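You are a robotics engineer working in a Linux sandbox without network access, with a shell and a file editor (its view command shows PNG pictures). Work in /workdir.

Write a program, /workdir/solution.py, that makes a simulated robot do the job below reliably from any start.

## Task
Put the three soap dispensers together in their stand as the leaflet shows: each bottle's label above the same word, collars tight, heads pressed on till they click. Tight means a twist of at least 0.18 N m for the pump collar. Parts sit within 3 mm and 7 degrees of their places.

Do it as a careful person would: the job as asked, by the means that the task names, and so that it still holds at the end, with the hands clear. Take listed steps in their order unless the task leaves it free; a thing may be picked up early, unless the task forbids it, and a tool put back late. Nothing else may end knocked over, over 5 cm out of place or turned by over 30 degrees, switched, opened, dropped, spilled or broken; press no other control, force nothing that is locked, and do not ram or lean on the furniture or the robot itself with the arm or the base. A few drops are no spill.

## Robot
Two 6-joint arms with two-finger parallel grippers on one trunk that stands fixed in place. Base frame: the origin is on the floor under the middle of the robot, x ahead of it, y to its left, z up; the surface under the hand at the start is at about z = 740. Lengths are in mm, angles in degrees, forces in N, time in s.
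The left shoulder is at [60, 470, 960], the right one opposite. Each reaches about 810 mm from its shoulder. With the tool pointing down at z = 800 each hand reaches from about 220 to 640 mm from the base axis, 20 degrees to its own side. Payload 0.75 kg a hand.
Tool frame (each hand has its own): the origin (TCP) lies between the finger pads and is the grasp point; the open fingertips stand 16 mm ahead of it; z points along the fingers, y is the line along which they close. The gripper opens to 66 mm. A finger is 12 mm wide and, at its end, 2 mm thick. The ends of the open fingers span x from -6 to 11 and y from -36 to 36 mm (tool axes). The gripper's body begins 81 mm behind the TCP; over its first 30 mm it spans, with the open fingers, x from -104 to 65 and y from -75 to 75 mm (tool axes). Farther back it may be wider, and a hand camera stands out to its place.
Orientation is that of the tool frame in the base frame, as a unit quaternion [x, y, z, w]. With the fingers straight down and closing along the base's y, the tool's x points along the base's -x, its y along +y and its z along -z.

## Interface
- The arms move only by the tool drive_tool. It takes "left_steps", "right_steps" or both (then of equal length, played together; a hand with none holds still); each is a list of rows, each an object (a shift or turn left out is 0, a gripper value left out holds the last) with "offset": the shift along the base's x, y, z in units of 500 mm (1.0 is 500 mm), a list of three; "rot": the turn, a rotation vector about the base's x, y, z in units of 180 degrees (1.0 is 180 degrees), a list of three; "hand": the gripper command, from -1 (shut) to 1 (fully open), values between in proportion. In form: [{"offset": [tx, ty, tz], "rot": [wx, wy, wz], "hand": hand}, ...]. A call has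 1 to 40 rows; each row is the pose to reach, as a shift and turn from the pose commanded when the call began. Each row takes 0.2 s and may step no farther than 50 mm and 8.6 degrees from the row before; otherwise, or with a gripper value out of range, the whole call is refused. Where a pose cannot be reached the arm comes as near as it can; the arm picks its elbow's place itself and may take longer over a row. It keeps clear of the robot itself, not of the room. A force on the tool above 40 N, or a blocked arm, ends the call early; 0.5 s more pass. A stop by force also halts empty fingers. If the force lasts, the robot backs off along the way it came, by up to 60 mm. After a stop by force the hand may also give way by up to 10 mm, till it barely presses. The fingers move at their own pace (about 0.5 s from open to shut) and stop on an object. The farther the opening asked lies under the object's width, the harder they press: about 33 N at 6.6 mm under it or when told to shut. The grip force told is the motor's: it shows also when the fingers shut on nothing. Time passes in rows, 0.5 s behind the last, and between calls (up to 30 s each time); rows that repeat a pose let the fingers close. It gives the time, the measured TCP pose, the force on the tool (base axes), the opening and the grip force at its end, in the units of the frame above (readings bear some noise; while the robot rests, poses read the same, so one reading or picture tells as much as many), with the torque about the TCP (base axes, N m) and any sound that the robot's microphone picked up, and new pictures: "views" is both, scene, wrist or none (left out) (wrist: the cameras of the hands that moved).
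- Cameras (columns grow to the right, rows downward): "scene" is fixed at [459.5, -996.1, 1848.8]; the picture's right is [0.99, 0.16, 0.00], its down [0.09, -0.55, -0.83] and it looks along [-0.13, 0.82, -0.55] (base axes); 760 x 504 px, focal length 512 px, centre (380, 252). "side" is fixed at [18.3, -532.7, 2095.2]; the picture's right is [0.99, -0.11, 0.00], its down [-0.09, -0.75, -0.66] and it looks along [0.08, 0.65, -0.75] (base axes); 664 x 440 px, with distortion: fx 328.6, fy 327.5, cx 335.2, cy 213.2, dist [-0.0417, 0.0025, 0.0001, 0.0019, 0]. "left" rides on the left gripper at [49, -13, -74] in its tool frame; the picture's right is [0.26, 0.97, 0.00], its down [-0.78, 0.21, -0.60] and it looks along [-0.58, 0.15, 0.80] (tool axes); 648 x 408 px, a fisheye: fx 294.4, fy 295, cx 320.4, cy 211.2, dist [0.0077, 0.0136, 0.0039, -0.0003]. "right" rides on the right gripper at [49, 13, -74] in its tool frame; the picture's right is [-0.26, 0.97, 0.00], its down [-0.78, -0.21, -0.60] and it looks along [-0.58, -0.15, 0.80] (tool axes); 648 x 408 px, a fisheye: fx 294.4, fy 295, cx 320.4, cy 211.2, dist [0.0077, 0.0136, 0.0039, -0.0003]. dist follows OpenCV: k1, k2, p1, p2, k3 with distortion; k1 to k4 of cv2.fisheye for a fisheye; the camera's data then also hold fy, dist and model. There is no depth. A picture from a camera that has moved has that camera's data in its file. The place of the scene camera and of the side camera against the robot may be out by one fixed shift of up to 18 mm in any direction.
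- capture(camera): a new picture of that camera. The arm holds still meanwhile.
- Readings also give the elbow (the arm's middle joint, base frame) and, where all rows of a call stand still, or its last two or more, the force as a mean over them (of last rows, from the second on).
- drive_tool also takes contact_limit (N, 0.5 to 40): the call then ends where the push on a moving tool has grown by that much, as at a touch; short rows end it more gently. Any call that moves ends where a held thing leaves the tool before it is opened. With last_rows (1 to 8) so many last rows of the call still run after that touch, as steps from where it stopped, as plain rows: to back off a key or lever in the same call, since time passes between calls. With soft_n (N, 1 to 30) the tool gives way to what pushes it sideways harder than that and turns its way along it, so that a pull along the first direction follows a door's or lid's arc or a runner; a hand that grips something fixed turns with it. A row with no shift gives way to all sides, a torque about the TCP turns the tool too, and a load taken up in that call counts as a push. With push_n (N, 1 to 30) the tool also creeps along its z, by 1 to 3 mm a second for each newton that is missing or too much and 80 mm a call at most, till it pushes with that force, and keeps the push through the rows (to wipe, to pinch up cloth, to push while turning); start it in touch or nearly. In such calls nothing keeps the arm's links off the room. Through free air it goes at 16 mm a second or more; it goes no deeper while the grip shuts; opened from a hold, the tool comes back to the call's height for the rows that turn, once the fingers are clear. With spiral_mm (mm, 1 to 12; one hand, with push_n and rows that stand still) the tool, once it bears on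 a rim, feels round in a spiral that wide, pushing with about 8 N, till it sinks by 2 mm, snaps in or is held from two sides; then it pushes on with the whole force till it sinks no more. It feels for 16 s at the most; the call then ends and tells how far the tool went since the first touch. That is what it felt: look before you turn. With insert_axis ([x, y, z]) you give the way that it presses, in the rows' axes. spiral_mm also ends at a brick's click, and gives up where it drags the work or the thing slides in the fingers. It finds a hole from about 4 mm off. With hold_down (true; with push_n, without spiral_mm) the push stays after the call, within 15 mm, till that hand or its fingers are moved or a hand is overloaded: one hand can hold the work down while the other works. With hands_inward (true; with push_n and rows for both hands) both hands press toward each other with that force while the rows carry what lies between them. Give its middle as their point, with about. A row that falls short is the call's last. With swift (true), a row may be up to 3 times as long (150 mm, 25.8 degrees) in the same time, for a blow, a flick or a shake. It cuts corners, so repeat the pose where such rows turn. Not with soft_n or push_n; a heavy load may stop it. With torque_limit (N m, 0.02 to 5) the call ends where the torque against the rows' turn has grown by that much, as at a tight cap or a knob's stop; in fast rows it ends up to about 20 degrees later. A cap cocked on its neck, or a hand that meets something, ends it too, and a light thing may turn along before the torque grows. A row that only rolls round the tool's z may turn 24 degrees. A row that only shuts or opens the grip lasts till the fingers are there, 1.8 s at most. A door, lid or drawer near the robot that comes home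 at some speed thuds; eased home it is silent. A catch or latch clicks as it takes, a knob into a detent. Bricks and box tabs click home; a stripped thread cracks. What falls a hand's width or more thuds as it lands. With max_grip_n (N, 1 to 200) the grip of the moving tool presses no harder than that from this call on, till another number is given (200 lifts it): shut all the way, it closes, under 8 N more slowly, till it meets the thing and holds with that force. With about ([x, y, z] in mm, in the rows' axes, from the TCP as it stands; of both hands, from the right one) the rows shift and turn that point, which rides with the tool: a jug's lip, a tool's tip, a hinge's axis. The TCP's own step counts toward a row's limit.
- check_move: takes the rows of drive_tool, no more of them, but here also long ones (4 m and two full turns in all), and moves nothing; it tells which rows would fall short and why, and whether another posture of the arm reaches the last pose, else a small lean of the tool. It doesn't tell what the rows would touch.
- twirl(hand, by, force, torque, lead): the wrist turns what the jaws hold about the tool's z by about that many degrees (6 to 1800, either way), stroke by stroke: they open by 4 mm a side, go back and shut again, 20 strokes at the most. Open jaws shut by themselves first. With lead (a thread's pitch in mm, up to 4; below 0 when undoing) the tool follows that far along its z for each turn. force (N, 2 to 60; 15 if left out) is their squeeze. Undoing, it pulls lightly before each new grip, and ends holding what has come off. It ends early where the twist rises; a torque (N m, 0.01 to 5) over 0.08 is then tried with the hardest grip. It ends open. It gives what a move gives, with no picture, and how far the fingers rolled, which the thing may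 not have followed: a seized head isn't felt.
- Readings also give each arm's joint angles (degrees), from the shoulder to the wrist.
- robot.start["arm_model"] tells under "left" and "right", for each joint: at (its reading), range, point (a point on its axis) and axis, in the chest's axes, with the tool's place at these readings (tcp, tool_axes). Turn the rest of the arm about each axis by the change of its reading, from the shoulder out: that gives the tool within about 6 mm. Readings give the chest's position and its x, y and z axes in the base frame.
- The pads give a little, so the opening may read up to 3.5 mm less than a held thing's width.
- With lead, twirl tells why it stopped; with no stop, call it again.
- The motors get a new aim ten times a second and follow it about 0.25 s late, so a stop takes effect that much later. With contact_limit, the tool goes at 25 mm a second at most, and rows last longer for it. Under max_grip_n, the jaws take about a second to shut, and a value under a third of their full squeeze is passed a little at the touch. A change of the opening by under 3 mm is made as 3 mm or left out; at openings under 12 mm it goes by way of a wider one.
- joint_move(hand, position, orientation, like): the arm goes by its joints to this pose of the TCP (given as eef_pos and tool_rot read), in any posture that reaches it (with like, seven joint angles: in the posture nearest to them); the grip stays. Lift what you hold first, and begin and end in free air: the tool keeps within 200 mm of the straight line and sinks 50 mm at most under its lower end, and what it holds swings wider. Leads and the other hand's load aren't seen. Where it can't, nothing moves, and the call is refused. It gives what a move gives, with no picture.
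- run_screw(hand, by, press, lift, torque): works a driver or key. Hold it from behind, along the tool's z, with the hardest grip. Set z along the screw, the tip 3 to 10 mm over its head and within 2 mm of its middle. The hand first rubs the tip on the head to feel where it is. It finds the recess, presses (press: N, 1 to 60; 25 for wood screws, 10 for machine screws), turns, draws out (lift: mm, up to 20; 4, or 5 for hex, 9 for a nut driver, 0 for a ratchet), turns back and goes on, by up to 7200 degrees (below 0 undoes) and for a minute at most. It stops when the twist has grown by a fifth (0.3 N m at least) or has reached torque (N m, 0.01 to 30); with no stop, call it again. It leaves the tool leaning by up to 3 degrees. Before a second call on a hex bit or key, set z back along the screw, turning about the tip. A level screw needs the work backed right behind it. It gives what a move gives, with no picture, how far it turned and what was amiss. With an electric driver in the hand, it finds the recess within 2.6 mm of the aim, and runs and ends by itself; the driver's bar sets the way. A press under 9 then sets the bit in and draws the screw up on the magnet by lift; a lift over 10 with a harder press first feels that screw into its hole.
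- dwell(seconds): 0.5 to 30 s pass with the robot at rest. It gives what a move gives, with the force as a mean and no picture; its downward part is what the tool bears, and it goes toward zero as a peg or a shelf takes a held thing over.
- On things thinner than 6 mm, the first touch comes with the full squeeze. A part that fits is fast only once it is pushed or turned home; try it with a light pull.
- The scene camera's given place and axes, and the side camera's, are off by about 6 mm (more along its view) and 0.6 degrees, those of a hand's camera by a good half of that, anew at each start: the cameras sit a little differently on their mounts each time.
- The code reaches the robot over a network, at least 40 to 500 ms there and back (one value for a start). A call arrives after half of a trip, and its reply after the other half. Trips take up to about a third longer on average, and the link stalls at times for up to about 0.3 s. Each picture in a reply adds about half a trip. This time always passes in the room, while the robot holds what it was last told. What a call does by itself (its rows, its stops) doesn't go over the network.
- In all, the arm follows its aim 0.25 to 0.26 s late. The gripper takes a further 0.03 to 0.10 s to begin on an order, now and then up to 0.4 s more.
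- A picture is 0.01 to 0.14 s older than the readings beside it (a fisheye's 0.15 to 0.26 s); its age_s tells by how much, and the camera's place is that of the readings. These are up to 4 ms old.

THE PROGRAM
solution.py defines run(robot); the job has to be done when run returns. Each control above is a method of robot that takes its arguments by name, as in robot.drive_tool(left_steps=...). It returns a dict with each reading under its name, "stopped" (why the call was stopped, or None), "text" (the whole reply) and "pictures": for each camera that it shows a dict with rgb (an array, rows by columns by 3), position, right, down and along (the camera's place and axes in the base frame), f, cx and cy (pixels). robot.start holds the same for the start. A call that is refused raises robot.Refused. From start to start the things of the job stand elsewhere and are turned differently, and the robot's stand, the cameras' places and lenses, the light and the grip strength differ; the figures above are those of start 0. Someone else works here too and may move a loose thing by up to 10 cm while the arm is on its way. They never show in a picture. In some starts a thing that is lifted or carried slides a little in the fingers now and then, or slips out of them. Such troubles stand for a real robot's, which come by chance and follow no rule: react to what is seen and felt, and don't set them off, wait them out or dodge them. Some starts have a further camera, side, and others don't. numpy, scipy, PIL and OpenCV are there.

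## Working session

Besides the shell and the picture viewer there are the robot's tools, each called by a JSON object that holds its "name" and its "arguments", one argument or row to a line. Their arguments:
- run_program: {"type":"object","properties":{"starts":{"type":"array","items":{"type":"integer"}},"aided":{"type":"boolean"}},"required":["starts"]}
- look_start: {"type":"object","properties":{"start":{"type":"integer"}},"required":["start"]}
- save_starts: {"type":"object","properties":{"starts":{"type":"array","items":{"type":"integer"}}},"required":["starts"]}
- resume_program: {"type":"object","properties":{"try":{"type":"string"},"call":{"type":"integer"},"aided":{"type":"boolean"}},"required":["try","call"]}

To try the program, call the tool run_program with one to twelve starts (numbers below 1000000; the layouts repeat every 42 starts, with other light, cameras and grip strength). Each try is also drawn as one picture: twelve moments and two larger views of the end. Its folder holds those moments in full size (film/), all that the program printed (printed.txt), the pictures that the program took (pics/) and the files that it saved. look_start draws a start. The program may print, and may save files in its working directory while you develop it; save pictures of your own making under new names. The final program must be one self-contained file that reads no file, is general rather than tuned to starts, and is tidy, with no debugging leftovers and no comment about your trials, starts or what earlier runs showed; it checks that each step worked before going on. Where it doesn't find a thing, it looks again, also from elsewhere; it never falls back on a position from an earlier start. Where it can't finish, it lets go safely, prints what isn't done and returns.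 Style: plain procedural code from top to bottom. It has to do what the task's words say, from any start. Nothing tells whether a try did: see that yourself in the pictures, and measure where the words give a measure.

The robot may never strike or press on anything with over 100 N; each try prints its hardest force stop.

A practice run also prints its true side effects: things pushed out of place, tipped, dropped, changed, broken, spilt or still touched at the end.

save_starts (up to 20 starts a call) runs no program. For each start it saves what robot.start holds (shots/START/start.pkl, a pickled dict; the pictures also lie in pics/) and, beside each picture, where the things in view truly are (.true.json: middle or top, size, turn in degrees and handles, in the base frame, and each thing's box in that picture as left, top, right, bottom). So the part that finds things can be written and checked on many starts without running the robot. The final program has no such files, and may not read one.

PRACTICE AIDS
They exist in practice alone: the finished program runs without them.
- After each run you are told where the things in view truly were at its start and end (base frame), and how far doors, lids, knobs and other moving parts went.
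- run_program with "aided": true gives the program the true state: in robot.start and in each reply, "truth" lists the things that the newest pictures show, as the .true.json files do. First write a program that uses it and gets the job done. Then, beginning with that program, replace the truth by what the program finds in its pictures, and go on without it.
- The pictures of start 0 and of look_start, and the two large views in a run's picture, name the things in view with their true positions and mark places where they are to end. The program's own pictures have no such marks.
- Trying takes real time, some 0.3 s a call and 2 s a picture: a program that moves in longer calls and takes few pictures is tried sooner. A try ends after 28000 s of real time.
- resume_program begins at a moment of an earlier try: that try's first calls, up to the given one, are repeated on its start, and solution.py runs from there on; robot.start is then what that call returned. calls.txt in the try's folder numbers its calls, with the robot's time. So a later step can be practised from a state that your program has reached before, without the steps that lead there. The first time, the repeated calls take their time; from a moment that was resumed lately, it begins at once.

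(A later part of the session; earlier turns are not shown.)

```bash
cd /workdir; cat src/i_handle.py
```

```text
# ---------------------------------------------------------------- picking up and putting down

def keep_hold(thing, p, R):
    thing['hold'] = {'p': R.T @ (thing['p'] - p), 'R': R.T @ thing['R']}


def follow_tool(thing, p, R):
    thing['p'], thing['R'] = p + R @ thing['hold']['p'], R @ thing['hold']['R']


def is_gripping(hand, width):
    return width - 5 < opening(hand) < width + 2.5


def back_off(hand, height=38):
    """Straight up with the fingers as they are; then they open wide for a picture."""
    goal, R = place_of(hand) + height * UP, pose(hand)[1]
    if line_path(hand, goal, R, TIP, 15):
        unhindered(slide(hand, goal, R, speed=15, gap=66, late=True, views='wrist'))
    else:
        rise(hand, gap=66, late=True, views='wrist')


def grip_place(thing, R):
    p = on_thing(thing, thing['contact'])
    return p + raised(thing, p, R) * UP


def fit_anew(thing, views, spread, covers):
    """As fit. The cap of an upright head matches whichever way its spout is thought to point, so all ways are tried."""
    seen = fit(thing, views, spread, covers)
    if thing['kind'] != 'head' or is_tilted(seen):
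        return seen
    ways = [fit(dict(seen, R=seen['R'] @ rot_z(yaw)), views, [1.5, 1.5, .5, 0, 0, 8], covers, 4) for yaw in range(0, 360, 24)]
    best = max(ways, key=lambda way: way['score'])
    return fit(best, views, spread, covers) if best['score'] > max(seen['score'], ways[0]['score']) + .04 else seen


def pick(thing, plan):
    thing.update(plan['pinch'])
    hand, kind, point, askew = plan['hand'], thing['kind'], contact_on_tool(thing), is_askew(thing)
    R, tilted = thing['R'] @ plan['grip'], is_tilted(thing)
    travel(hand, joints_for(hand, grip_place(thing, R) + 45 * approach(thing, R), R, point), gap=66, views='wrist')
    spread = [2, 2, .7, 2.5 * tilted, 2.5 * tilted, 2 * (kind in GRIP_YAWS)]
    seen = fit_anew(thing, [S['view'][hand]], spread, standing_things([thing]))
    if seen['score'] < FAINT[kind]:
        S['empty'].append(middle_of(thing))
        S['misses'] += 1
        lose(thing, 'is no longer where it was')
    S['misses'], turn = 0, norm(rotvec(seen['R'] @ thing['R'].T))
    thing.update(seen, source={'p': seen['p'], 'R': seen['R']}, askew=askew, spare=None, returns=0)
    if turn > 12 and not tilted:
        raise Trouble('the %s is turned otherwise than was thought' % kind)
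    R = R if askew and kind != 'bottle' else thing['R'] @ plan['grip']
    p = grip_place(thing, R)
    unhindered(slide(hand, p + (2 if kind == 'seal' else 1) * UP, R, point, 15, gap=thing['gap']))
    settle(hand, p, R, point, 1.5, 1 if kind == 'seal' else 2)
    hold_still(hand, 0, max_grip_n=min(GRIPS[kind][3], 15 if askew and kind != 'bottle' else 200))
    if not (is_gripping(hand, thing['width']) or askew and 5 < opening(hand) < thing['gap'] - 3):
        S['empty'] += [middle_of(thing)] if opening(hand) < 3 else []
        hold_still(hand, max(opening(hand), thing['gap']))
        back_off(hand)
        lose(thing, 'did not come between the fingers')
    keep_hold(thing, *pose(hand))
    thing['hold']['p'][1] -= on_thing(thing['hold'], thing['contact'])[1]
    S['held'][hand] = thing
    if kind == 'pump' and not tilted:
        unhindered(slide(hand, place_of(hand, point) + 85 * UP, pose(hand)[1], point, 20))


def look_at_load(hand):
    """Measure in the newest picture how the held thing sits between the fingers."""
    thing, view = S['held'][hand], S['view'][hand]
    kind, axes = thing['kind'], view['tool'][1]
    follow_tool(thing, *view['tool'])
    held = dict(thing, pivot=thing['contact'])
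    seen = fit(held, [view], [1.5, .5, .7, .5, .5 if kind == 'seal' else 1.5, 1], axes=axes)
    if seen['score'] < PLAIN[kind] + .04 or thing['askew']:
        for spread in ([3, .7, 2.5, 1.5, 6, 1.5], [4, .7, 3, 3, 14, 3]):
            slipped = fit(held, [view], spread, axes=axes)
            seen = slipped if slipped['score'] > seen['score'] + .05 else seen
    if seen['count'] > 15:
        if seen['score'] < FAINT[kind] - .04:
            raise Trouble('the %s does not show between the fingers as it should' % kind)
        thing.update(p=seen['p'], R=seen['R'])
        keep_hold(thing, *view['tool'])


def carry_to(hand, p, R, level=0., speed=10, within=0.):
    """Bring the held thing to a pose; its point at that level counts. Returns how much too high it stays."""
    hold = S['held'][hand]['hold']
    point, p, R = on_thing(hold, level * UP), p + level * R[:, 2], R @ hold['R'].T
    unhindered(slide(hand, p, R, point, speed))
    if within and place_of(hand, point)[2] - p[2] < 5:
        settle(hand, p, R, point, within, 1.8, 4)
    return place_of(hand, point)[2] - p[2]


def let_go(hand):
    thing = S['held'][hand]
    hold_still(hand, max(thing['width'], opening(hand)) + (9 if thing['kind'] == 'bottle' or thing['askew'] else 4.5))
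    S['held'][hand] = None
    back_off(hand)


def set_down(hand, p, R, height=45):
    """Put the held thing on the ground, or back into the rack, and see how it has come to rest."""
    thing = S['held'][hand]
    kind, hold = thing['kind'], thing['hold']
    over = joints_for(hand, p + height * UP, R @ hold['R'].T, hold['p'], -6)
    travel(hand, over, views='wrist')
    if height > 45:
        carry_to(hand, p + 78 * UP, R, -73, within=2)
    elif not thing['returns']:
        look_at_load(hand)
        R = forward(hand, over + S['offset'][hand])[1] @ thing['hold']['R'] if tilt_of(R) > 3 else R
        R = R if joints_for(hand, p, R @ thing['hold']['R'].T, thing['hold']['p']) is not None else thing['R']
        p = at_rest(thing, p + R @ thing['middle'], R)['p']
    carry_to(hand, p + 2 * UP, R, speed=8)
    let_go(hand)
    resting = dict(thing, p=p, R=R)
    if height == 45 and tilt_of(R) < 40:
        resting = at_rest(thing, middle_of(resting), rot(unit(np.cross(R[:, 2], UP)) * tilt_of(R)) @ R)
    far = 2.5 + thing['radius'] * np.radians(tilt_of(R)) / 2
    spread = [far, far, .7, 0, 0, 3 * (kind in GRIP_YAWS)]
    thing.update(fit_anew(resting, [S['view'][hand]], spread, standing_things([thing])))
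    if thing['score'] < (PLAIN if thing['askew'] else FAINT)[kind] or is_tilted(thing):
        forget(thing)
        S['lost'].append(middle_of(thing))
    square_up(thing)


def relay(thing, plan):
    pick(thing, plan)
    thing['spare'] = plan
    set_down(plan['hand'], plan['p'], plan['R'])


def put_back(hand):
    """After trouble: find out whether the hand still holds its thing, and if so put it where it can stay."""
    thing = S['held'][hand]
    hold_still(hand)
    follow_tool(thing, *pose(hand))
    if opening(hand) < 6 or thing['returns'] > 3:
        let_go(hand)
        lose(thing, 'has left the hand')
    place = thing['spare'] or thing['source']
    thing['returns'] += 1
    set_down(hand, place['p'], place['R'], 88 if thing['kind'] == 'pump' and not is_tilted(place) else 45)


def move_rack(goals):
    """Carry the pumps' rack to the handiest of some places. Pumps that ride along are looked for anew."""
    rack = of_kind('rack')[0]
    riders = [pump for pump in of_kind('pump') if distance(rack['shape'], in_thing(rack, pump['p'])) < 8]

    def places(held, grip):
        return [(norm(p - rack['p']) / 10, p + held['contact'], rack['R'] @ grip) for p in goals]
    plan = plan_transfer(rack, planned_grips, places, standing_things([rack]), standing_things([rack, *riders]), 45)
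    if plan['cost'] == np.inf:
        raise Trouble('the rack cannot be moved')
    for pump in riders:
        forget(pump)
    S['lost'] += [plan['p']] if riders else []
    relay(rack, plan)


def set_rack_aside(part):
    rack = of_kind('rack')[0]
    S['rack_home'] = rack['p'] if S['rack_home'] is None else S['rack_home']
    lane = np.linspace(part['p'], part['p'] - [150, 0, 0], 6)
    taken = np.vstack([on_thing(thing, thing['skin']) for thing in S['things'] if thing['kind'] not in ('rack', 'pump')])

    def is_free(ghost):
        gaps = [distance(ghost['shape'], in_thing(ghost, points) * [1, 1, 0]).min() for points in (taken, lane)]
        return gaps[0] > 15 and gaps[1] > 85 and inside_board(on_thing(ghost, ghost['skin'])).min() > -10
    shifts = box_points((-280, 0), (-450, 450), (0, 0), step=28)[::2]
    move_rack([rack['p'] + shift for shift in shifts if is_free(dict(rack, p=rack['p'] + shift))])


def return_rack():
    if S['rack_home'] is not None:
        if not of_kind('rack'):
            look_again()
        if any(norm(rack['p'] - S['rack_home']) > 20 for rack in of_kind('rack')):
            move_rack([S['rack_home']])


# ---------------------------------------------------------------- fitting the parts

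STEPS = ('bottle', 'seal', 'pump', 'collar', 'spring', 'head')
# A part's seat over the origin of the one before it, how high over its seat it is measured, and the room it needs.
SEATS = {'bottle': (12, 38, 70), 'seal': (100.6, 21, 42), 'pump': (9, 88, 95), 'collar': (-11.6, 58, 70),
         'spring': (18, 40, 50), 'head': (33.5, 25, 45)}
# The way down: heights over the seat, the level on the part that has to be in line there, and within how many mm.
STAGES = {'bottle': [(26, 0, .9), (2, 0, 0)], 'seal': [(9.5, 0, .7), (3.2, 0, 0)],
          'pump': [(78, -73, 2.5), (29, -25, .8), (2, -25, 0)], 'collar': [(32, 15, 1.5), (21.5, 15, .6), (7, 15, 0)],
          'spring': [(28, 0, 1.2), (18, 0, .8), (3, 0, 0)], 'head': [(13, 0, .7), (5, 0, 0)]}


def seat_in(pocket):
    """Where the next part of a dispenser goes."""
    stack = S['stacks'][pocket]
    below = stack[3] if len(stack) == 5 else stack[-1] if stack else None
    foot = on_thing(of_kind('stand')[0], [0, (pocket - 1) * PITCH, 0]) if below is None else below['p']
    return foot + SEATS[STEPS[len(stack)]][0] * UP


def plan_fitting(thing, pocket, others):
    stand, seat = of_kind('stand')[0], seat_in(pocket)
    spins = [0] if thing['kind'] in GRIP_YAWS else SPINS

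    def places(held, grip):
        return [(0, seat + held['contact'], stand['R'] @ rot_z(spin) @ grip) for spin in spins if tilt_of(-grip) < 60]
    return plan_transfer(thing, planned_grips, places, others, apart_from(seat, others), SEATS[thing['kind']][2], 260)


def viewing_posture(hand, seat, R):
    """Over the seat, and so far aside that the camera sees it past the held part."""
    thing = S['held'][hand]
    hold, tool = thing['hold'], R @ thing['hold']['R'].T
    over = seat + SEATS[thing['kind']][1] * UP
    eye, sight = over + tool @ (S['mount'][hand][0] - hold['p']), tool @ rot_y(-10) @ UP
    target = seat + (10 if thing['kind'] in ('collar', 'seal') else 0) * UP
    back = unit(tool[:, 0] * [1, 1, 0])
    aside = (target - eye - sight * (target - eye)[2] / sight[2]) @ back
    aside = -26 if thing['kind'] == 'bottle' else np.clip(aside, -45, 45)
    for share in (1, .6, .3):
        q = joints_for(hand, over + share * aside * back, tool, hold['p'])
        if q is not None and clearance(hand, q, opening(hand), standing_things())[1] > 6:
            return q
    return joints_for(hand, over, tool, hold['p'], -6)


def look_at_seat(hand, pocket):
    """Measure in the newest picture where the part is that takes the held one."""
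    stack = S['stacks'][pocket]
    below = stack[min(len(stack), 4) - 1] if stack else of_kind('stand')[0]
    covers = [thing for thing in S['things'] if thing is not below]
    spin = .4 * (below['kind'] in ('stand', 'bottle'))
    seen = fit(below, [S['view'][hand]], [1.8, 1.8, 1.2, 0, 0, spin], covers)
    if seen['count'] > 20:
        if seen['score'] < FAINT[below['kind']]:
            S['doubt'].append(pocket)
            raise Trouble('the %s does not show where it was' % below['kind'])
        below.update(seen)


def press_home(hand, snaps):
    hold = S['held'][hand]['hold']
    for force in (12, 16, 22, 28):
        if S['snaps'] == snaps:
            bear_down(hand, force, on_thing(hold, 16 * UP), 1)


def lower_onto(hand, seat, R):
    """Down the stages; where the part catches, up again and a little aside. Returns whether it went all the way."""
    stages = STAGES[S['held'][hand]['kind']]
    for aside in ((0, 0), (1.2, 0), (-1.2, 0), (0, 1.2), (0, -1.2)):
        goal = seat + R @ [*aside, 0]
        if all(carry_to(hand, goal + height * UP, R, level, 10 if within else 6, within) < 5.5
               for height, level, within in stages):
            return True
        carry_to(hand, goal + stages[0][0] * UP, R)
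        hold_still(hand, views='wrist')
        look_at_load(hand)
    return False


def inspect(part, stack, views):
    """Whether a part sits on its seat. Its pose is updated either way; one that doesn't show at all is lost."""
    kind, covers = part['kind'], [thing for thing in S['things'] if thing is not part]
    spin, depth = 2 * (kind in GRIP_YAWS), 1 if kind == 'spring' else 2.5
    for last in (False, True):
        views = views + (look_round(middle_of(part) + 8 * UP, 2, 10 + 50 * (kind == 'bottle')) if last or not views else [])
        level = fit_anew(part, views, [1.8, 1.8, depth, 0, 0, 2 * spin], covers)
        free = max((fit(part, views, [size, size, 2 * size, 4 * size, 4 * size, spin], covers) for size in (1.5, 3)),
                   key=lambda pose: pose['score'])
        astray = tilt_of(free['R']) > 6 or norm(free['p'] - part['p']) > 5
        if level['score'] > max(FAINT[kind], free['score'] - .05 if astray else 0) and level['p'][2] < part['p'][2] + 4:
            if last or level['score'] > PLAIN[kind]:
                part.update(level)
                return True
    if part['clicked']:
        return True
    stack.pop()
    part.update(max(level, free, key=lambda pose: pose['score']))
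    if square_up(part)['score'] < FAINT[kind]:
        lose(part, 'is not on its seat')
    return False


def spout_error(head):
    return rotvec(head['R'] @ of_kind('stand')[0]['R'].T)[2]


def aim_spout(hand, stack):
    """Take a head that is on by the same grip as before, and turn it till its spout points the stand's way."""
    head, hold = stack[-1], stack[-1]['hold']
    R = head['R'] @ hold['R'].T
    unhindered(slide(hand, head['p'], R, hold['p'], 12, gap=head['gap']))
    settle(hand, head['p'], R, hold['p'], 1, 2, 3)
    hold_still(hand, 0, max_grip_n=10)
    path = line_path(hand, place_of(hand, hold['p']), rot_z(-spout_error(head)) @ pose(hand)[1], hold['p'], 2)
    if path:
        drive({hand: path + path[-1:]})
    hold_still(hand, head['gap'], firm=0)
    back_off(hand)
    head['R'] = of_kind('stand')[0]['R']
    inspect(head, stack, [S['view'][hand]])


def fit_part(thing, pocket, plan):
    hand, kind, stack = plan['hand'], thing['kind'], S['stacks'][pocket]
    pick(thing, plan)
    travel(hand, viewing_posture(hand, seat_in(pocket), plan['R']), views='wrist')
    look_at_load(hand)
    look_at_seat(hand, pocket)
    seat, snaps = seat_in(pocket), S['snaps']
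    R = rot_z(heading(plan['R'][:, 0])) if kind not in GRIP_YAWS else of_kind('stand')[0]['R']
    carry_to(hand, seat + SEATS[kind][1] * UP, R, speed=12)
    if not lower_onto(hand, seat, R):
        raise Trouble('the %s does not go onto its seat' % kind)
    if kind == 'head':
        press_home(hand, snaps)
    thing.update(p=seat + {'collar': 6, 'head': .5}.get(kind, 0) * UP, R=R, turned=0, tight=False,
                 clicked=kind == 'head' and S['snaps'] > snaps)
    stack.append(thing)
    let_go(hand)
    if not inspect(thing, stack, [S['view'][hand]]):
        raise Trouble('the %s sits askew' % kind)
    if kind == 'head' and not thing['clicked']:
        stack.pop()
        raise Trouble('the head did not click')
    for _ in range(3):
        if kind == 'head' and abs(spout_error(thing)) > 3.5:
            aim_spout(hand, stack)


def install(kind):
    """Fit one more part of a kind, the hardest first; or move it to where that is easier."""
    parts = loose_parts(kind)
    pockets = [k for k, stack in enumerate(S['stacks']) if len(stack) == STEPS.index(kind)]
    shares = [list(enumerate(order)) for order in itertools.permutations(pockets, len(parts))]
    if kind == 'bottle':
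        shares = [[(k, of_kind('stand')[0]['colours'].index(bottle['colour'])) for k, bottle in enumerate(parts)]]
        for bottle in parts:
            if not is_tilted(bottle):
                look_for_label(bottle)
    plans = {}
    for k, pocket in set(itertools.chain(*shares)):
        ready = (kind == 'pump' or not is_tilted(parts[k])) and (kind != 'bottle' or label_known(parts[k]))
        plans[k, pocket] = plan_fitting(parts[k], pocket, standing_things([parts[k]])) if ready else {'cost': np.inf}
    share = min(shares, key=lambda pairs: sum(min(plans[pair]['cost'], 130) for pair in pairs))
    for k, pocket in sorted(share, key=lambda pair: -plans[pair]['cost']):
        part, plan = parts[k], plans[k, pocket]
        if plan['cost'] > 85 and (kind != 'pump' or plan['cost'] == np.inf):
            detour = plan_relay(part, lambda moved, others: plan_fitting(moved, pocket, others))
            if detour['cost'] < 2 * plan['cost'] - 40:
                return relay(part, detour)
        if plan['cost'] < np.inf:
            return fit_part(part, pocket, plan)
    for part in parts if kind not in ('bottle', 'pump') else ():
        plan = plan_retrieval(part)
        if plan['cost'] < np.inf:
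            return relay(part, plan)
    rack = of_kind('rack')[0]
    shut_in = [part for part in parts if 0 < distance(rack['shape'], in_thing(rack, middle_of(part))) < 110]
    if not shut_in or kind == 'pump':
        lose(parts[S['troubles'] % len(parts)], 'is out of reach')
    set_rack_aside(shut_in[0])


def loose_parts(kind):
    return [thing for thing in of_kind(kind) if not any(is_among(thing, stack) for stack in S['stacks'])]


# ---------------------------------------------------------------- tightening a collar

# A collar is run down with a light grip by this many degrees, and then drawn tight to this twist (N m).
RUN_DOWN, TIGHT = 690, .26
THREAD = 3 / 360


def twist_felt(hand):
    return -np.dot(S['reply'][hand + '_wrist_torque'], pose(hand)[1][:, 2])


def turn_collar(hand, collar, angle, step, **options):
    before = S['q'][hand][5]
    reply = roll(hand, angle, step, **options)
    collar['turned'] += SIDE[hand] * (S['q'][hand][5] - before)
    return reply['stopped']


def draw_tight(hand, collar):
    """Turn slowly till the twist rises, and then bit by bit till it is enough."""
    turn_collar(hand, collar, 6, 1.6)
    free = min(twist_felt(hand), .1)
    if not turn_collar(hand, collar, 70, 2, torque_limit=.2):
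        return False
    for _ in range(6):
        turn_collar(hand, collar, 2, 1.1)
        if twist_felt(hand) - max(free, 0) > TIGHT:
            return True
    return False


def tighten(stack):
    bottle, collar = stack[0], stack[3]
    hand, covers = nearer_hand(collar['p']), [thing for thing in S['things'] if thing is not collar]

    def rim():
        return np.r_[collar['p'][:2], bottle['p'][2] + 106.5 - min(6, THREAD * collar['turned'])]

    def upright():
        return tool_frame(heading(-pose(hand)[1][:, 0]))
    centre = np.array([0, 0, 16.])
    over = joints_for(hand, rim() + 38 * UP, tool_frame(heading(rim() - shoulder(hand))), centre, -5)
    travel(hand, None if over is None else np.r_[over[:5], 0], gap=66, views='wrist')
    seen = fit(collar, [S['view'][hand]], [2, 2, 1.5, 0, 0, 0], covers)
    if seen['score'] < FAINT['collar']:
        S['doubt'].append([other is stack for other in S['stacks']].index(True))
        raise Trouble('the collar does not show where it was')
    collar.update(seen)
    unhindered(slide(hand, rim(), upright(), centre, 12, gap=54))
    for _ in range(12):
        light = min(232, RUN_DOWN - collar['turned'])
        firm = light < 25
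        roll(hand, -SIDE[hand] * S['q'][hand][5] - (25 if firm else light / 2))
        settle(hand, rim(), upright(), centre + [2.5 * firm, 0, 0], 1, 2.5, 3)
        hold_still(hand, 0, max_grip_n=200 if firm else 15)
        gripping = is_gripping(hand, GRIPS['collar'][0])
        if gripping and firm:
            collar['tight'] = draw_tight(hand, collar)
        elif gripping and turn_collar(hand, collar, light, 22, torque_limit=.15):
            collar['turned'] = max(collar['turned'], RUN_DOWN - 232)
        hold_still(hand, 54, firm=0)
        if collar['tight'] or not gripping:
            break
    roll(hand, -SIDE[hand] * S['q'][hand][5])
    for _ in range(3):
        back_off(hand)
        seen = fit(dict(collar, p=rim() - 2.5 * UP), [S['view'][hand]], [3, 3, 1.5, 0, 0, 0], covers)
        if norm((seen['p'] - collar['p'])[:2]) < 4.5 or seen['score'] < FAINT['collar']:
            break
        # The bottle has jammed aslant in its pocket.
        unhindered(slide(hand, seen['p'] + 2.5 * UP, upright(), centre, 12, gap=54))
        hold_still(hand, 0, max_grip_n=8)
        slide(hand, rim(), upright(), centre, 3)
        hold_still(hand, 54, firm=0)
    if seen['score'] > FAINT['collar']:
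        collar.update(seen)
    if not collar['tight']:
        raise Trouble('the collar has not come tight')
```

```bash
cd /workdir; cat src/j_stand.py src/k_run.py src/h_search.py
```

```text
# ---------------------------------------------------------------- sliding the stand to where both arms reach it

STAND_CONTACT = np.array([3., 0., 9.])


def stand_in_reach(stand):
    pockets = on_thing(stand, [[0, k * PITCH, 0] for k in (-1, 0, 1)])
    left, right = (norm((pockets - shoulder(hand))[:, :2]) for hand in HANDS)
    return right.max() < 622 and np.minimum(left, right).max() < 552


def stand_ways(stand):
    """Rows of poses for the stand: back onto the board, round by its near end if crosswise, else to the board's front."""
    board, shares = S['board'], np.linspace(0, 1, 9)
    overhang = in_thing(board, on_thing(stand, stand['skin']))[:, 0].max() - 175
    if overhang > 6:
        # Its feet would hook behind the board's edge, so that end is raised on the way.
        return [[dict(stand, p=stand['p'] + [-np.clip(2 * s - .6, 0, 1) * (overhang + 30), 0, 8 * (0 < s < 1)]) for s in shares]]
    turn = (heading(board['R'][:, 0]) - heading(stand['R'][:, 0]) + 90) % 180 - 90
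    if abs(turn) > 35:
        far, angles = stand['R'][:, 1] * np.sign(stand['R'][0, 1]), (turn, turn - 180 * np.sign(turn))
        pivots = [stand['p'] + 56 * far + 66 * np.sign(angle) * np.cross(far, UP) for angle in angles]
        return [[dict(stand, R=rot_z(s * angle) @ stand['R'], p=pivot + rot_z(s * angle) @ (stand['p'] - pivot))
                 for s in shares] for angle, pivot in zip(angles, pivots)]
    goal = np.array([0, -48, stand['p'][2]])
    goal[0] = max(300, (46 - 175 - in_thing(board, goal)[0]) / board['R'][0, 0])
    return [[dict(stand, R=rot_z(min(1, 1.5 * s) * turn) @ stand['R'],
                  p=stand['p'] + (goal - stand['p']) * np.clip([s + lag * np.sin(np.pi * s), s - lag * np.sin(np.pi * s), 0], 0, 1))
             for s in shares] for lag in (0, .15, .3, -.15)]


def in_the_way(way):
    """The loose things that the stand would touch or, where it ends, crowd."""
    def is_near(thing):
        gaps = [distance(ghost['shape'], in_thing(ghost, on_thing(thing, thing['skin'])) * [1, 1, 0]).min() for ghost in way]
        moving = [gap for gap, ghost in zip(gaps, way) if gap < gaps[0] - 3]
        return min(moving + [99]) < (40 if thing['kind'] == 'bottle' else 18) or gaps[-1] < 40 * stand_in_reach(way[-1])
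    return [thing for thing in S['things'] if thing['kind'] not in ('stand', 'rack', 'pump') and is_near(thing)]


def way_cost(way):
    rack = of_kind('rack')[0]
    gaps = [distance(rack['shape'], in_thing(rack, on_thing(ghost, ghost['skin'] * [1, 1, .1]))).min() for ghost in way]
    overhang = [-inside_board(on_thing(ghost, ghost['skin'])).min() for ghost in way]
    return len(in_the_way(way)) + max(0, min(gaps[0], 20) - min(gaps)) + max(0, max(overhang) - max(overhang[0], 5)) / 8


def is_raised(ghost, stand):
    return bool(ghost['p'][2] > stand['p'][2] + 4)


def plan_pull(way):
    """The hand and the grip, on a wall between the pockets or for a turn on the near end, that go farthest."""
    stand, best = way[0], {'cost': 0}
    far = np.sign(stand['R'][0, 1])
    walls = [(45 * far, 38.3, 52)] + [(-45 * far, 38.3, 52)] * (not is_raised(way[1], stand))
    if norm(way[-1]['R'] - stand['R']).max() > .6:
        walls = [(-125.5 * far, 19, 34)]
    others = [thing for thing in S['things'] if thing['kind'] != 'stand']
    for hand, (at, width, gap), yaw, tilt in itertools.product(HANDS, walls, (0, 180), TILTS):
        grip, contact, costs = tool_frame(yaw, tilt), np.array([0, at, 25]), []
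        for ghost in way:
            cost = pose_cost(hand, on_thing(ghost, contact), ghost['R'] @ grip, STAND_CONTACT, gap, others, 45 * UP)
            if cost == np.inf:
                break
            costs.append(cost + abs(tilt))
            if max(costs) - 60 * (len(costs) - 1) < best['cost']:
                best = {'cost': max(costs) - 60 * (len(costs) - 1), 'hand': hand, 'grip': grip, 'contact': contact,
                        'width': width, 'gap': gap, 'count': len(costs)}
    if 'hand' not in best:
        raise Trouble('no arm can pull the stand')
    return best


def haul(hand, p, R, force, speed):
    """Go straight to a pose with the joints led by as much as they give under a force."""
    path = line_path(hand, p, R, STAND_CONTACT, speed)
    if not path:
        raise Trouble('the %s arm has no straight way there' % hand)
    aims = []
    for q in [S['q'][hand], *path]:
        sag, friction = sag_and_friction(hand, q)
        torque = force @ np.degrees(jacobian(hand, q, forward(hand, q)[0])[:3]) / 1000
        aims.append(q + sag + friction * np.sign(path[-1] - S['q'][hand]) + GIVE * torque)
    aims = [aim + (S['aim'][hand] - aims[0]) * max(0, 1 - row / max(3, len(path) / 2)) for row, aim in enumerate(aims)]
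    return play({hand: aims[1:] + aims[-1:]}, [None] * len(aims))


def pull(way):
    stand, plan = of_kind('stand')[0], plan_pull(way)
    hand, grip, contact = plan['hand'], plan['grip'], plan['contact']
    others = standing_things([stand])
    travel(hand, joints_for(hand, on_thing(stand, contact) + 45 * UP, stand['R'] @ grip, STAND_CONTACT), gap=66, views='wrist')
    seen = fit(stand, [S['view'][hand]], [2, 2, 1, 0, 0, .7], others)
    if seen['score'] < FAINT['stand']:
        lose(stand, 'is no longer where it was')
    stand.update(seen)
    unhindered(slide(hand, on_thing(stand, contact), stand['R'] @ grip, STAND_CONTACT, 15, gap=plan['gap']))
    settle(hand, on_thing(stand, contact), stand['R'] @ grip, STAND_CONTACT, 1.5, 2.5, 3)
    hold_still(hand, 0, max_grip_n=200)
    gripping, lag = is_gripping(hand, plan['width']), np.zeros(3)
    keep_hold(stand, *pose(hand))
    for ghost in way[1:plan['count']] if gripping else ():
        p = on_thing(ghost, contact)
        ahead = (p - place_of(hand, STAND_CONTACT)) * [1, 1, 0]
        force = 11 * ahead / max(norm(ahead), 8) + 10 * UP * is_raised(ghost, way[-1]) + np.clip(lag, -6, 6)
        stopped = haul(hand, p, ghost['R'] @ grip, force, 2.5 if is_raised(way[1], way[0]) else 14)['stopped']
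        miss = p - place_of(hand, STAND_CONTACT)
        lag += .4 * miss
        if stopped or norm(miss) > 32:
            break
    hold_still(hand, plan['gap'], firm=0)
    follow_tool(stand, *pose(hand))
    stand.update(R=rot_z(heading(stand['R'][:, 0])), p=np.r_[stand['p'][:2], seen['p'][2]])
    back_off(hand, 50)
    views = [S['view'][hand]] + look_round(middle_of(stand), 1, 150)
    stand.update(fit(stand, views, [4, 4, 1, 0, 0, 2.5], others))
    if stand['score'] < FAINT['stand']:
        lose(stand, 'is not where the hand left it')


def bring_stand():
    """Clear the way by one thing, or if it is clear pull the stand along it."""
    way = min(stand_ways(of_kind('stand')[0]), key=way_cost)
    for thing in sorted(in_the_way(way), key=lambda thing: thing['kind'] != 'bottle'):
        plan = plan_relay(thing, ghosts=way) if thing.get('cleared', 0) < 3 else {'cost': np.inf}
        if plan['cost'] < np.inf:
            thing['cleared'] = thing.get('cleared', 0) + 1
            return relay(thing, plan)
    pull(way)


# ---------------------------------------------------------------- the job

MOST_TROUBLES = 24


def check_stack(pocket):
    """Look closely at a dispenser's top part, or at its empty pocket."""
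    stack, stand = S['stacks'][pocket], of_kind('stand')[0]
    if stack:
        inspect(stack[-1], stack, [])
        return
    views = look_round(middle_of(stand), 2, 150)
    stand.update(fit(stand, views, [4, 4, 1, 0, 0, 2.5], standing_things([stand])))
    if stand['score'] < FAINT['stand']:
        lose(stand, 'is no longer where it was')


def next_move():
    """Do the one thing that the job needs next."""
    kind = STEPS[min(len(stack) for stack in S['stacks'])]
    holding = [hand for hand in HANDS if S['held'][hand] is not None]
    slack = [stack for stack in S['stacks'] if len(stack) > 3 and not stack[3]['tight']]
    ready = of_kind('stand') and of_kind('rack') and len(of_kind('bottle')) == 3 and loose_parts(kind)
    if holding:
        put_back(holding[0])
    elif S['lost'] or not ready or S['surveys'] < 2 and not all_known() and not S['stacks'][0]:
        look_again()
    elif S['doubt']:
        check_stack(S['doubt'].pop())
    elif not any(S['stacks']) and not stand_in_reach(of_kind('stand')[0]):
        bring_stand()
    elif slack:
        tighten(slack[0])
    else:
        install(kind)


def run(robot):
    first_views = prepare(robot)
    for _ in range(130):
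        if all(len(stack) == len(STEPS) for stack in S['stacks']) or S['troubles'] > MOST_TROUBLES or S['surveys'] > 6:
            break
        try:
            if first_views:
                views, first_views = first_views, None
                search(views)
            next_move()
        except Trouble as trouble:
            print('Trying again, as %s.' % trouble)
            S['troubles'] += 1
            S['failed'] += [(hand, place_of(hand), pose(hand)[1]) for hand in HANDS]
    for hand in HANDS * 2:
        try:
            if S['held'][hand] is not None:
                put_back(hand)
            if S['held'][OTHER[hand]] is None:
                return_rack()
            park(hand)
        except Trouble as trouble:
            print('While clearing the hands, %s.' % trouble)
    for pocket, stack in enumerate(S['stacks'], 1):
        undone = list(STEPS[len(stack):]) + ['tightening'] * (len(stack) > 3 and not stack[3]['tight'])
        print('Dispenser %d: %s' % (pocket, 'not done: ' + ', '.join(undone) if undone else 'done'))


# ---------------------------------------------------------------- looking round

# Places, yaws and tilts of the left and the right tool from which their cameras take in the whole table.
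SURVEY = [((330, 230, 1000, -10, -5), (330, -160, 1000, 10, -5)), ((320, 430, 1000, 0, -5), (320, 0, 1000, 0, -5)),
          ((340, 620, 1000, 15, 0), (430, -50, 990, 85, 5)), ((520, 660, 990, -60, 0), (480, -150, 990, 5, 10)),
          ((500, 520, 990, 85, -5), (480, -250, 990, 80, 0)), ((500, 420, 990, 0, 0), (470, -350, 990, 20, 0)),
          ((490, 300, 990, 80, 0), (330, -400, 1000, 0, -5)), ((480, 200, 990, -15, 10), (450, -280, 990, -75, 0)),
          ((430, 130, 990, -85, 0), (380, -330, 960, 30, 25)), ((330, 60, 1000, -10, 0), (400, -330, 960, -20, 20))]
# The nearest point, in tool axes, that the hand camera is aimed at, and the way to farther ones.
NEAR_SIGHT, FARTHER = np.array([-33., 0., 50.]), np.array([-.55, 0, .83])
# Scores of an outline that shows plainly, and of the faintest that is still believed.
PLAIN = {'bottle': .52, 'seal': .55, 'pump': .5, 'collar': .54, 'spring': .42, 'head': .56, 'stand': .5, 'rack': .3}
FAINT = {'bottle': .4, 'seal': .44, 'pump': .36, 'collar': .42, 'spring': .35, 'head': .44, 'stand': .42, 'rack': .2}


def survey():
    """Pictures of the whole table, each time from somewhat different poses."""
    views, turn = [], (0, -20, 20)[S['surveys'] % 3]
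    for pair in SURVEY:
        goals = {hand: joints_for(hand, np.array(place[:3]), tool_frame(place[3] + turn, place[4]), np.zeros(3))
                 for hand, place in zip(HANDS, pair)}
        if all(q is not None for q in goals.values()) and swing(goals, gap=66, views='wrist')['whole']:
            views += S['view'].values()
            for hand in HANDS:
                trim_aim(hand, goals[hand])
    S['surveys'] += 1
    return views


def look_round(point, count, far=0, shunned=()):
    """Pictures of a point from ways that differ from each other and from the shunned ones."""
    options, views, shunned, things = [], [], list(shunned), standing_things()
    lowest = 25 if len(of_kind('bottle')) == 3 else 125
    for hand, more, tilt, yaw in itertools.product(HANDS, (0, 40, 100), (0, -20, 20, 40), range(-180, 180, 30)):
        R, aim = tool_frame(yaw, tilt), NEAR_SIGHT + (far + more) * FARTHER
        q = joints_for(hand, point, R, aim, 4)
        if q is not None:
            options.append((hand, q, more, R @ (S['mount'][hand][0] - aim)))

    def cost(option):
        hand, q, more, sight = option
        likeness = max([unit(sight) @ way for way in shunned] + [.4])
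        return more / 100 + abs(q - S['q'][hand]).max() / 300 + 3 * likeness + .3 * is_parked(hand)
    for _ in range(count):
        for hand, q, _, sight in sorted(options, key=cost):
            above, beside = clearance(hand, q, 66, things)
            line = np.linspace(point + unit(sight) * (35 + far / 2), point + sight, 20)
            if above > lowest and beside > 15 and from_things(line, things) > 0:
                travel(hand, q, gap=66, views='wrist')
                views.append(S['view'][hand])
                shunned.append(unit(sight))
                break
    return views


def forget(thing):
    S['things'][:] = [other for other in S['things'] if other is not thing]


def lose(thing, why):
    """Give up what is known of a thing's place, so that it is looked for next."""
    forget(thing)
    S['lost'].append(middle_of(thing))
    raise Trouble('the %s %s' % (thing['kind'], why))


def square_up(thing):
    """Tell a pose so that the planned grips fit it: upright if nearly so, else with a round thing's y axis level."""
    middle, axis = middle_of(thing), thing['R'][:, 2]
    if thing['kind'] == 'spring':
        axis = axis * np.sign(axis @ (unit(shoulder(nearer_hand(middle)) - middle) + 2 * UP))
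    if axis[2] > .99:
        thing['R'] = rot_z(heading(thing['R'][:, 0]))
    elif thing['kind'] not in GRIP_YAWS:
        thing['R'] = rot_z(heading(axis)) @ rot_y(np.degrees(np.arccos(np.clip(axis[2], -1, 1))))
    thing['p'] = middle - thing['R'] @ thing['middle']
    return thing


def add_bottle(spot, colour, views):
    fixed = of_kind('stand') + of_kind('rack')
    bottle = find_pose(['bottle'], spot, views, fixed, [colour], [0])
    if bottle['score'] < PLAIN['bottle']:
        bottle = find_pose(['bottle'], spot, views, fixed, [colour], [0, 20, 45, 90])
    if bottle['score'] > .2:
        bottle.update(colour=colour, checked=bottle['score'] > PLAIN['bottle'] and not is_tilted(bottle))
        read_label(square_up(bottle), views)
        S['things'].append(bottle)


def is_taken(spot):
    middle = spot * [1, 1, 0] + (ground_under(spot) + 8) * UP
    return from_things(middle[None], S['things']) < 4 or any(norm((middle_of(thing) - spot)[:2]) < 15 for thing in S['things'])


def missing(kinds):
    return [kind for kind in kinds if len(of_kind(kind)) < 3]


def credit(part, scores):
    """How far a part's score lies over one of these; less where the fingers have found nothing before."""
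    if 'kind' not in part:
        return -1
    return part['score'] - scores[part['kind']] - .03 * min(3, sum(norm(middle_of(part) - place) < 20 for place in S['empty']))


def add_small_parts(views):
    """First those that plainly stand on the board, then others after a closer look, and faint ones last."""
    things, doubtful, faint = S['things'], [], []
    for height, spot, names, kinds in small_spots(views, things):
        if missing(kinds) and not is_taken(spot):
            part = find_pose(missing(kinds[:2]), spot, views, things, names, [0, 180])
            if credit(part, PLAIN) > 0 and not is_tilted(part) and inside_board(part['p']) > 0:
                things.append(square_up(part))
            else:
                doubtful.append((height + part['merit'], spot, names, kinds))
    doubtful = sorted([spot for spot in doubtful if missing(spot[3])], key=lambda spot: -spot[0])
    for _, spot, names, kinds in doubtful:
        if missing(kinds) and not is_taken(spot) and len(faint) < 2 + S['surveys']:
            seen = views + look_round(spot + (ground_under(spot) + 8) * UP, 2)
            part = find_pose(missing(kinds), spot, seen, things, names, [0, 180])
            if credit(part, PLAIN) < .05:
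                part = find_pose(missing(kinds), spot, seen, things, names, range(0, 181, 30))
            (things if credit(part, PLAIN) > -.02 else faint).append(square_up(part) if 'kind' in part else part)
    for part in sorted(faint, key=lambda part: -credit(part, FAINT)):
        if credit(part, FAINT) > .02 and missing([part['kind']]) and not is_taken(middle_of(part)):
            things.append(part)


def search(views):
    """Add to the known things those that the pictures show."""
    things = S['things']
    for spot, colour in bottle_spots(views, things):
        add_bottle(spot, colour, views)
    for kind, finder in (('stand', find_stand), ('rack', find_rack)):
        things += [] if of_kind(kind) else finder(views, things)
    things += find_racked_pumps(views, things)
    for bottle in [bottle for bottle in of_kind('bottle') if not bottle['checked']]:
        closer = look_round(middle_of(bottle), 2, 60)
        forget(bottle)
        add_bottle(middle_of(bottle) * [1, 1, 0], bottle['colour'], views + closer)
    for bottle in of_kind('bottle'):
        bottle['checked'] = True
    if missing(SMALL):
        add_small_parts(views)


def all_known():
    return not missing(STEPS) and of_kind('stand') and of_kind('rack')


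def look_again():
    """Round the place where something went missing, else over the whole table; afresh if nothing is where it was."""
    afresh = S['misses'] > 2
    if S['lost'] and not afresh:
        search(look_round(S['lost'].pop() * [1, 1, 0] + S['board']['p'][2] * UP, 3, 130))
        return
    for hand in HANDS:
        park(hand)
    views = survey()
    if afresh:
        placed = [*itertools.chain(*S['stacks'])] + of_kind('stand') * any(S['stacks'])
        S.update(things=placed, lost=[], misses=0)
        find_board(views)
        find_leaflets(views, matched_rays(views))
    search(views)


def look_for_label(bottle):
    for _ in range(3):
        if not label_known(bottle):
            blank = [bottle['R'] @ rot_z(90 * face)[:, 0] for face in range(4) if bottle['label'][face] < -.1]
            read_label(bottle, look_round(on_thing(bottle, [0, 0, 55]), 1, 70, blank + [UP]))


def prepare(robot):
    """Calibrate the arms and cameras on a first survey, and find the board and the leaflets."""
    S.update(robot=robot, q={}, aim={}, trims={}, mount={}, view={}, wood={}, held=dict.fromkeys(HANDS), snaps=0, surveys=0,
             troubles=0, misses=0, things=[], stacks=[[], [], []], lost=[], doubt=[], empty=[], failed=[], rack_home=None)
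    for name, size in (('offset', 6), ('shift', 3), ('lean', 3)):
        S[name] = {hand: np.zeros(size) for hand in HANDS}
    take(robot.start)
    for hand in HANDS:
        guess_aim(hand)
    views = list(S['view'].values()) + survey()
    matches = matched_rays(views)
    calibrate(views, matches)
    learn_wood(views)
    find_board(views)
    find_leaflets(views, matches)
    return views
```

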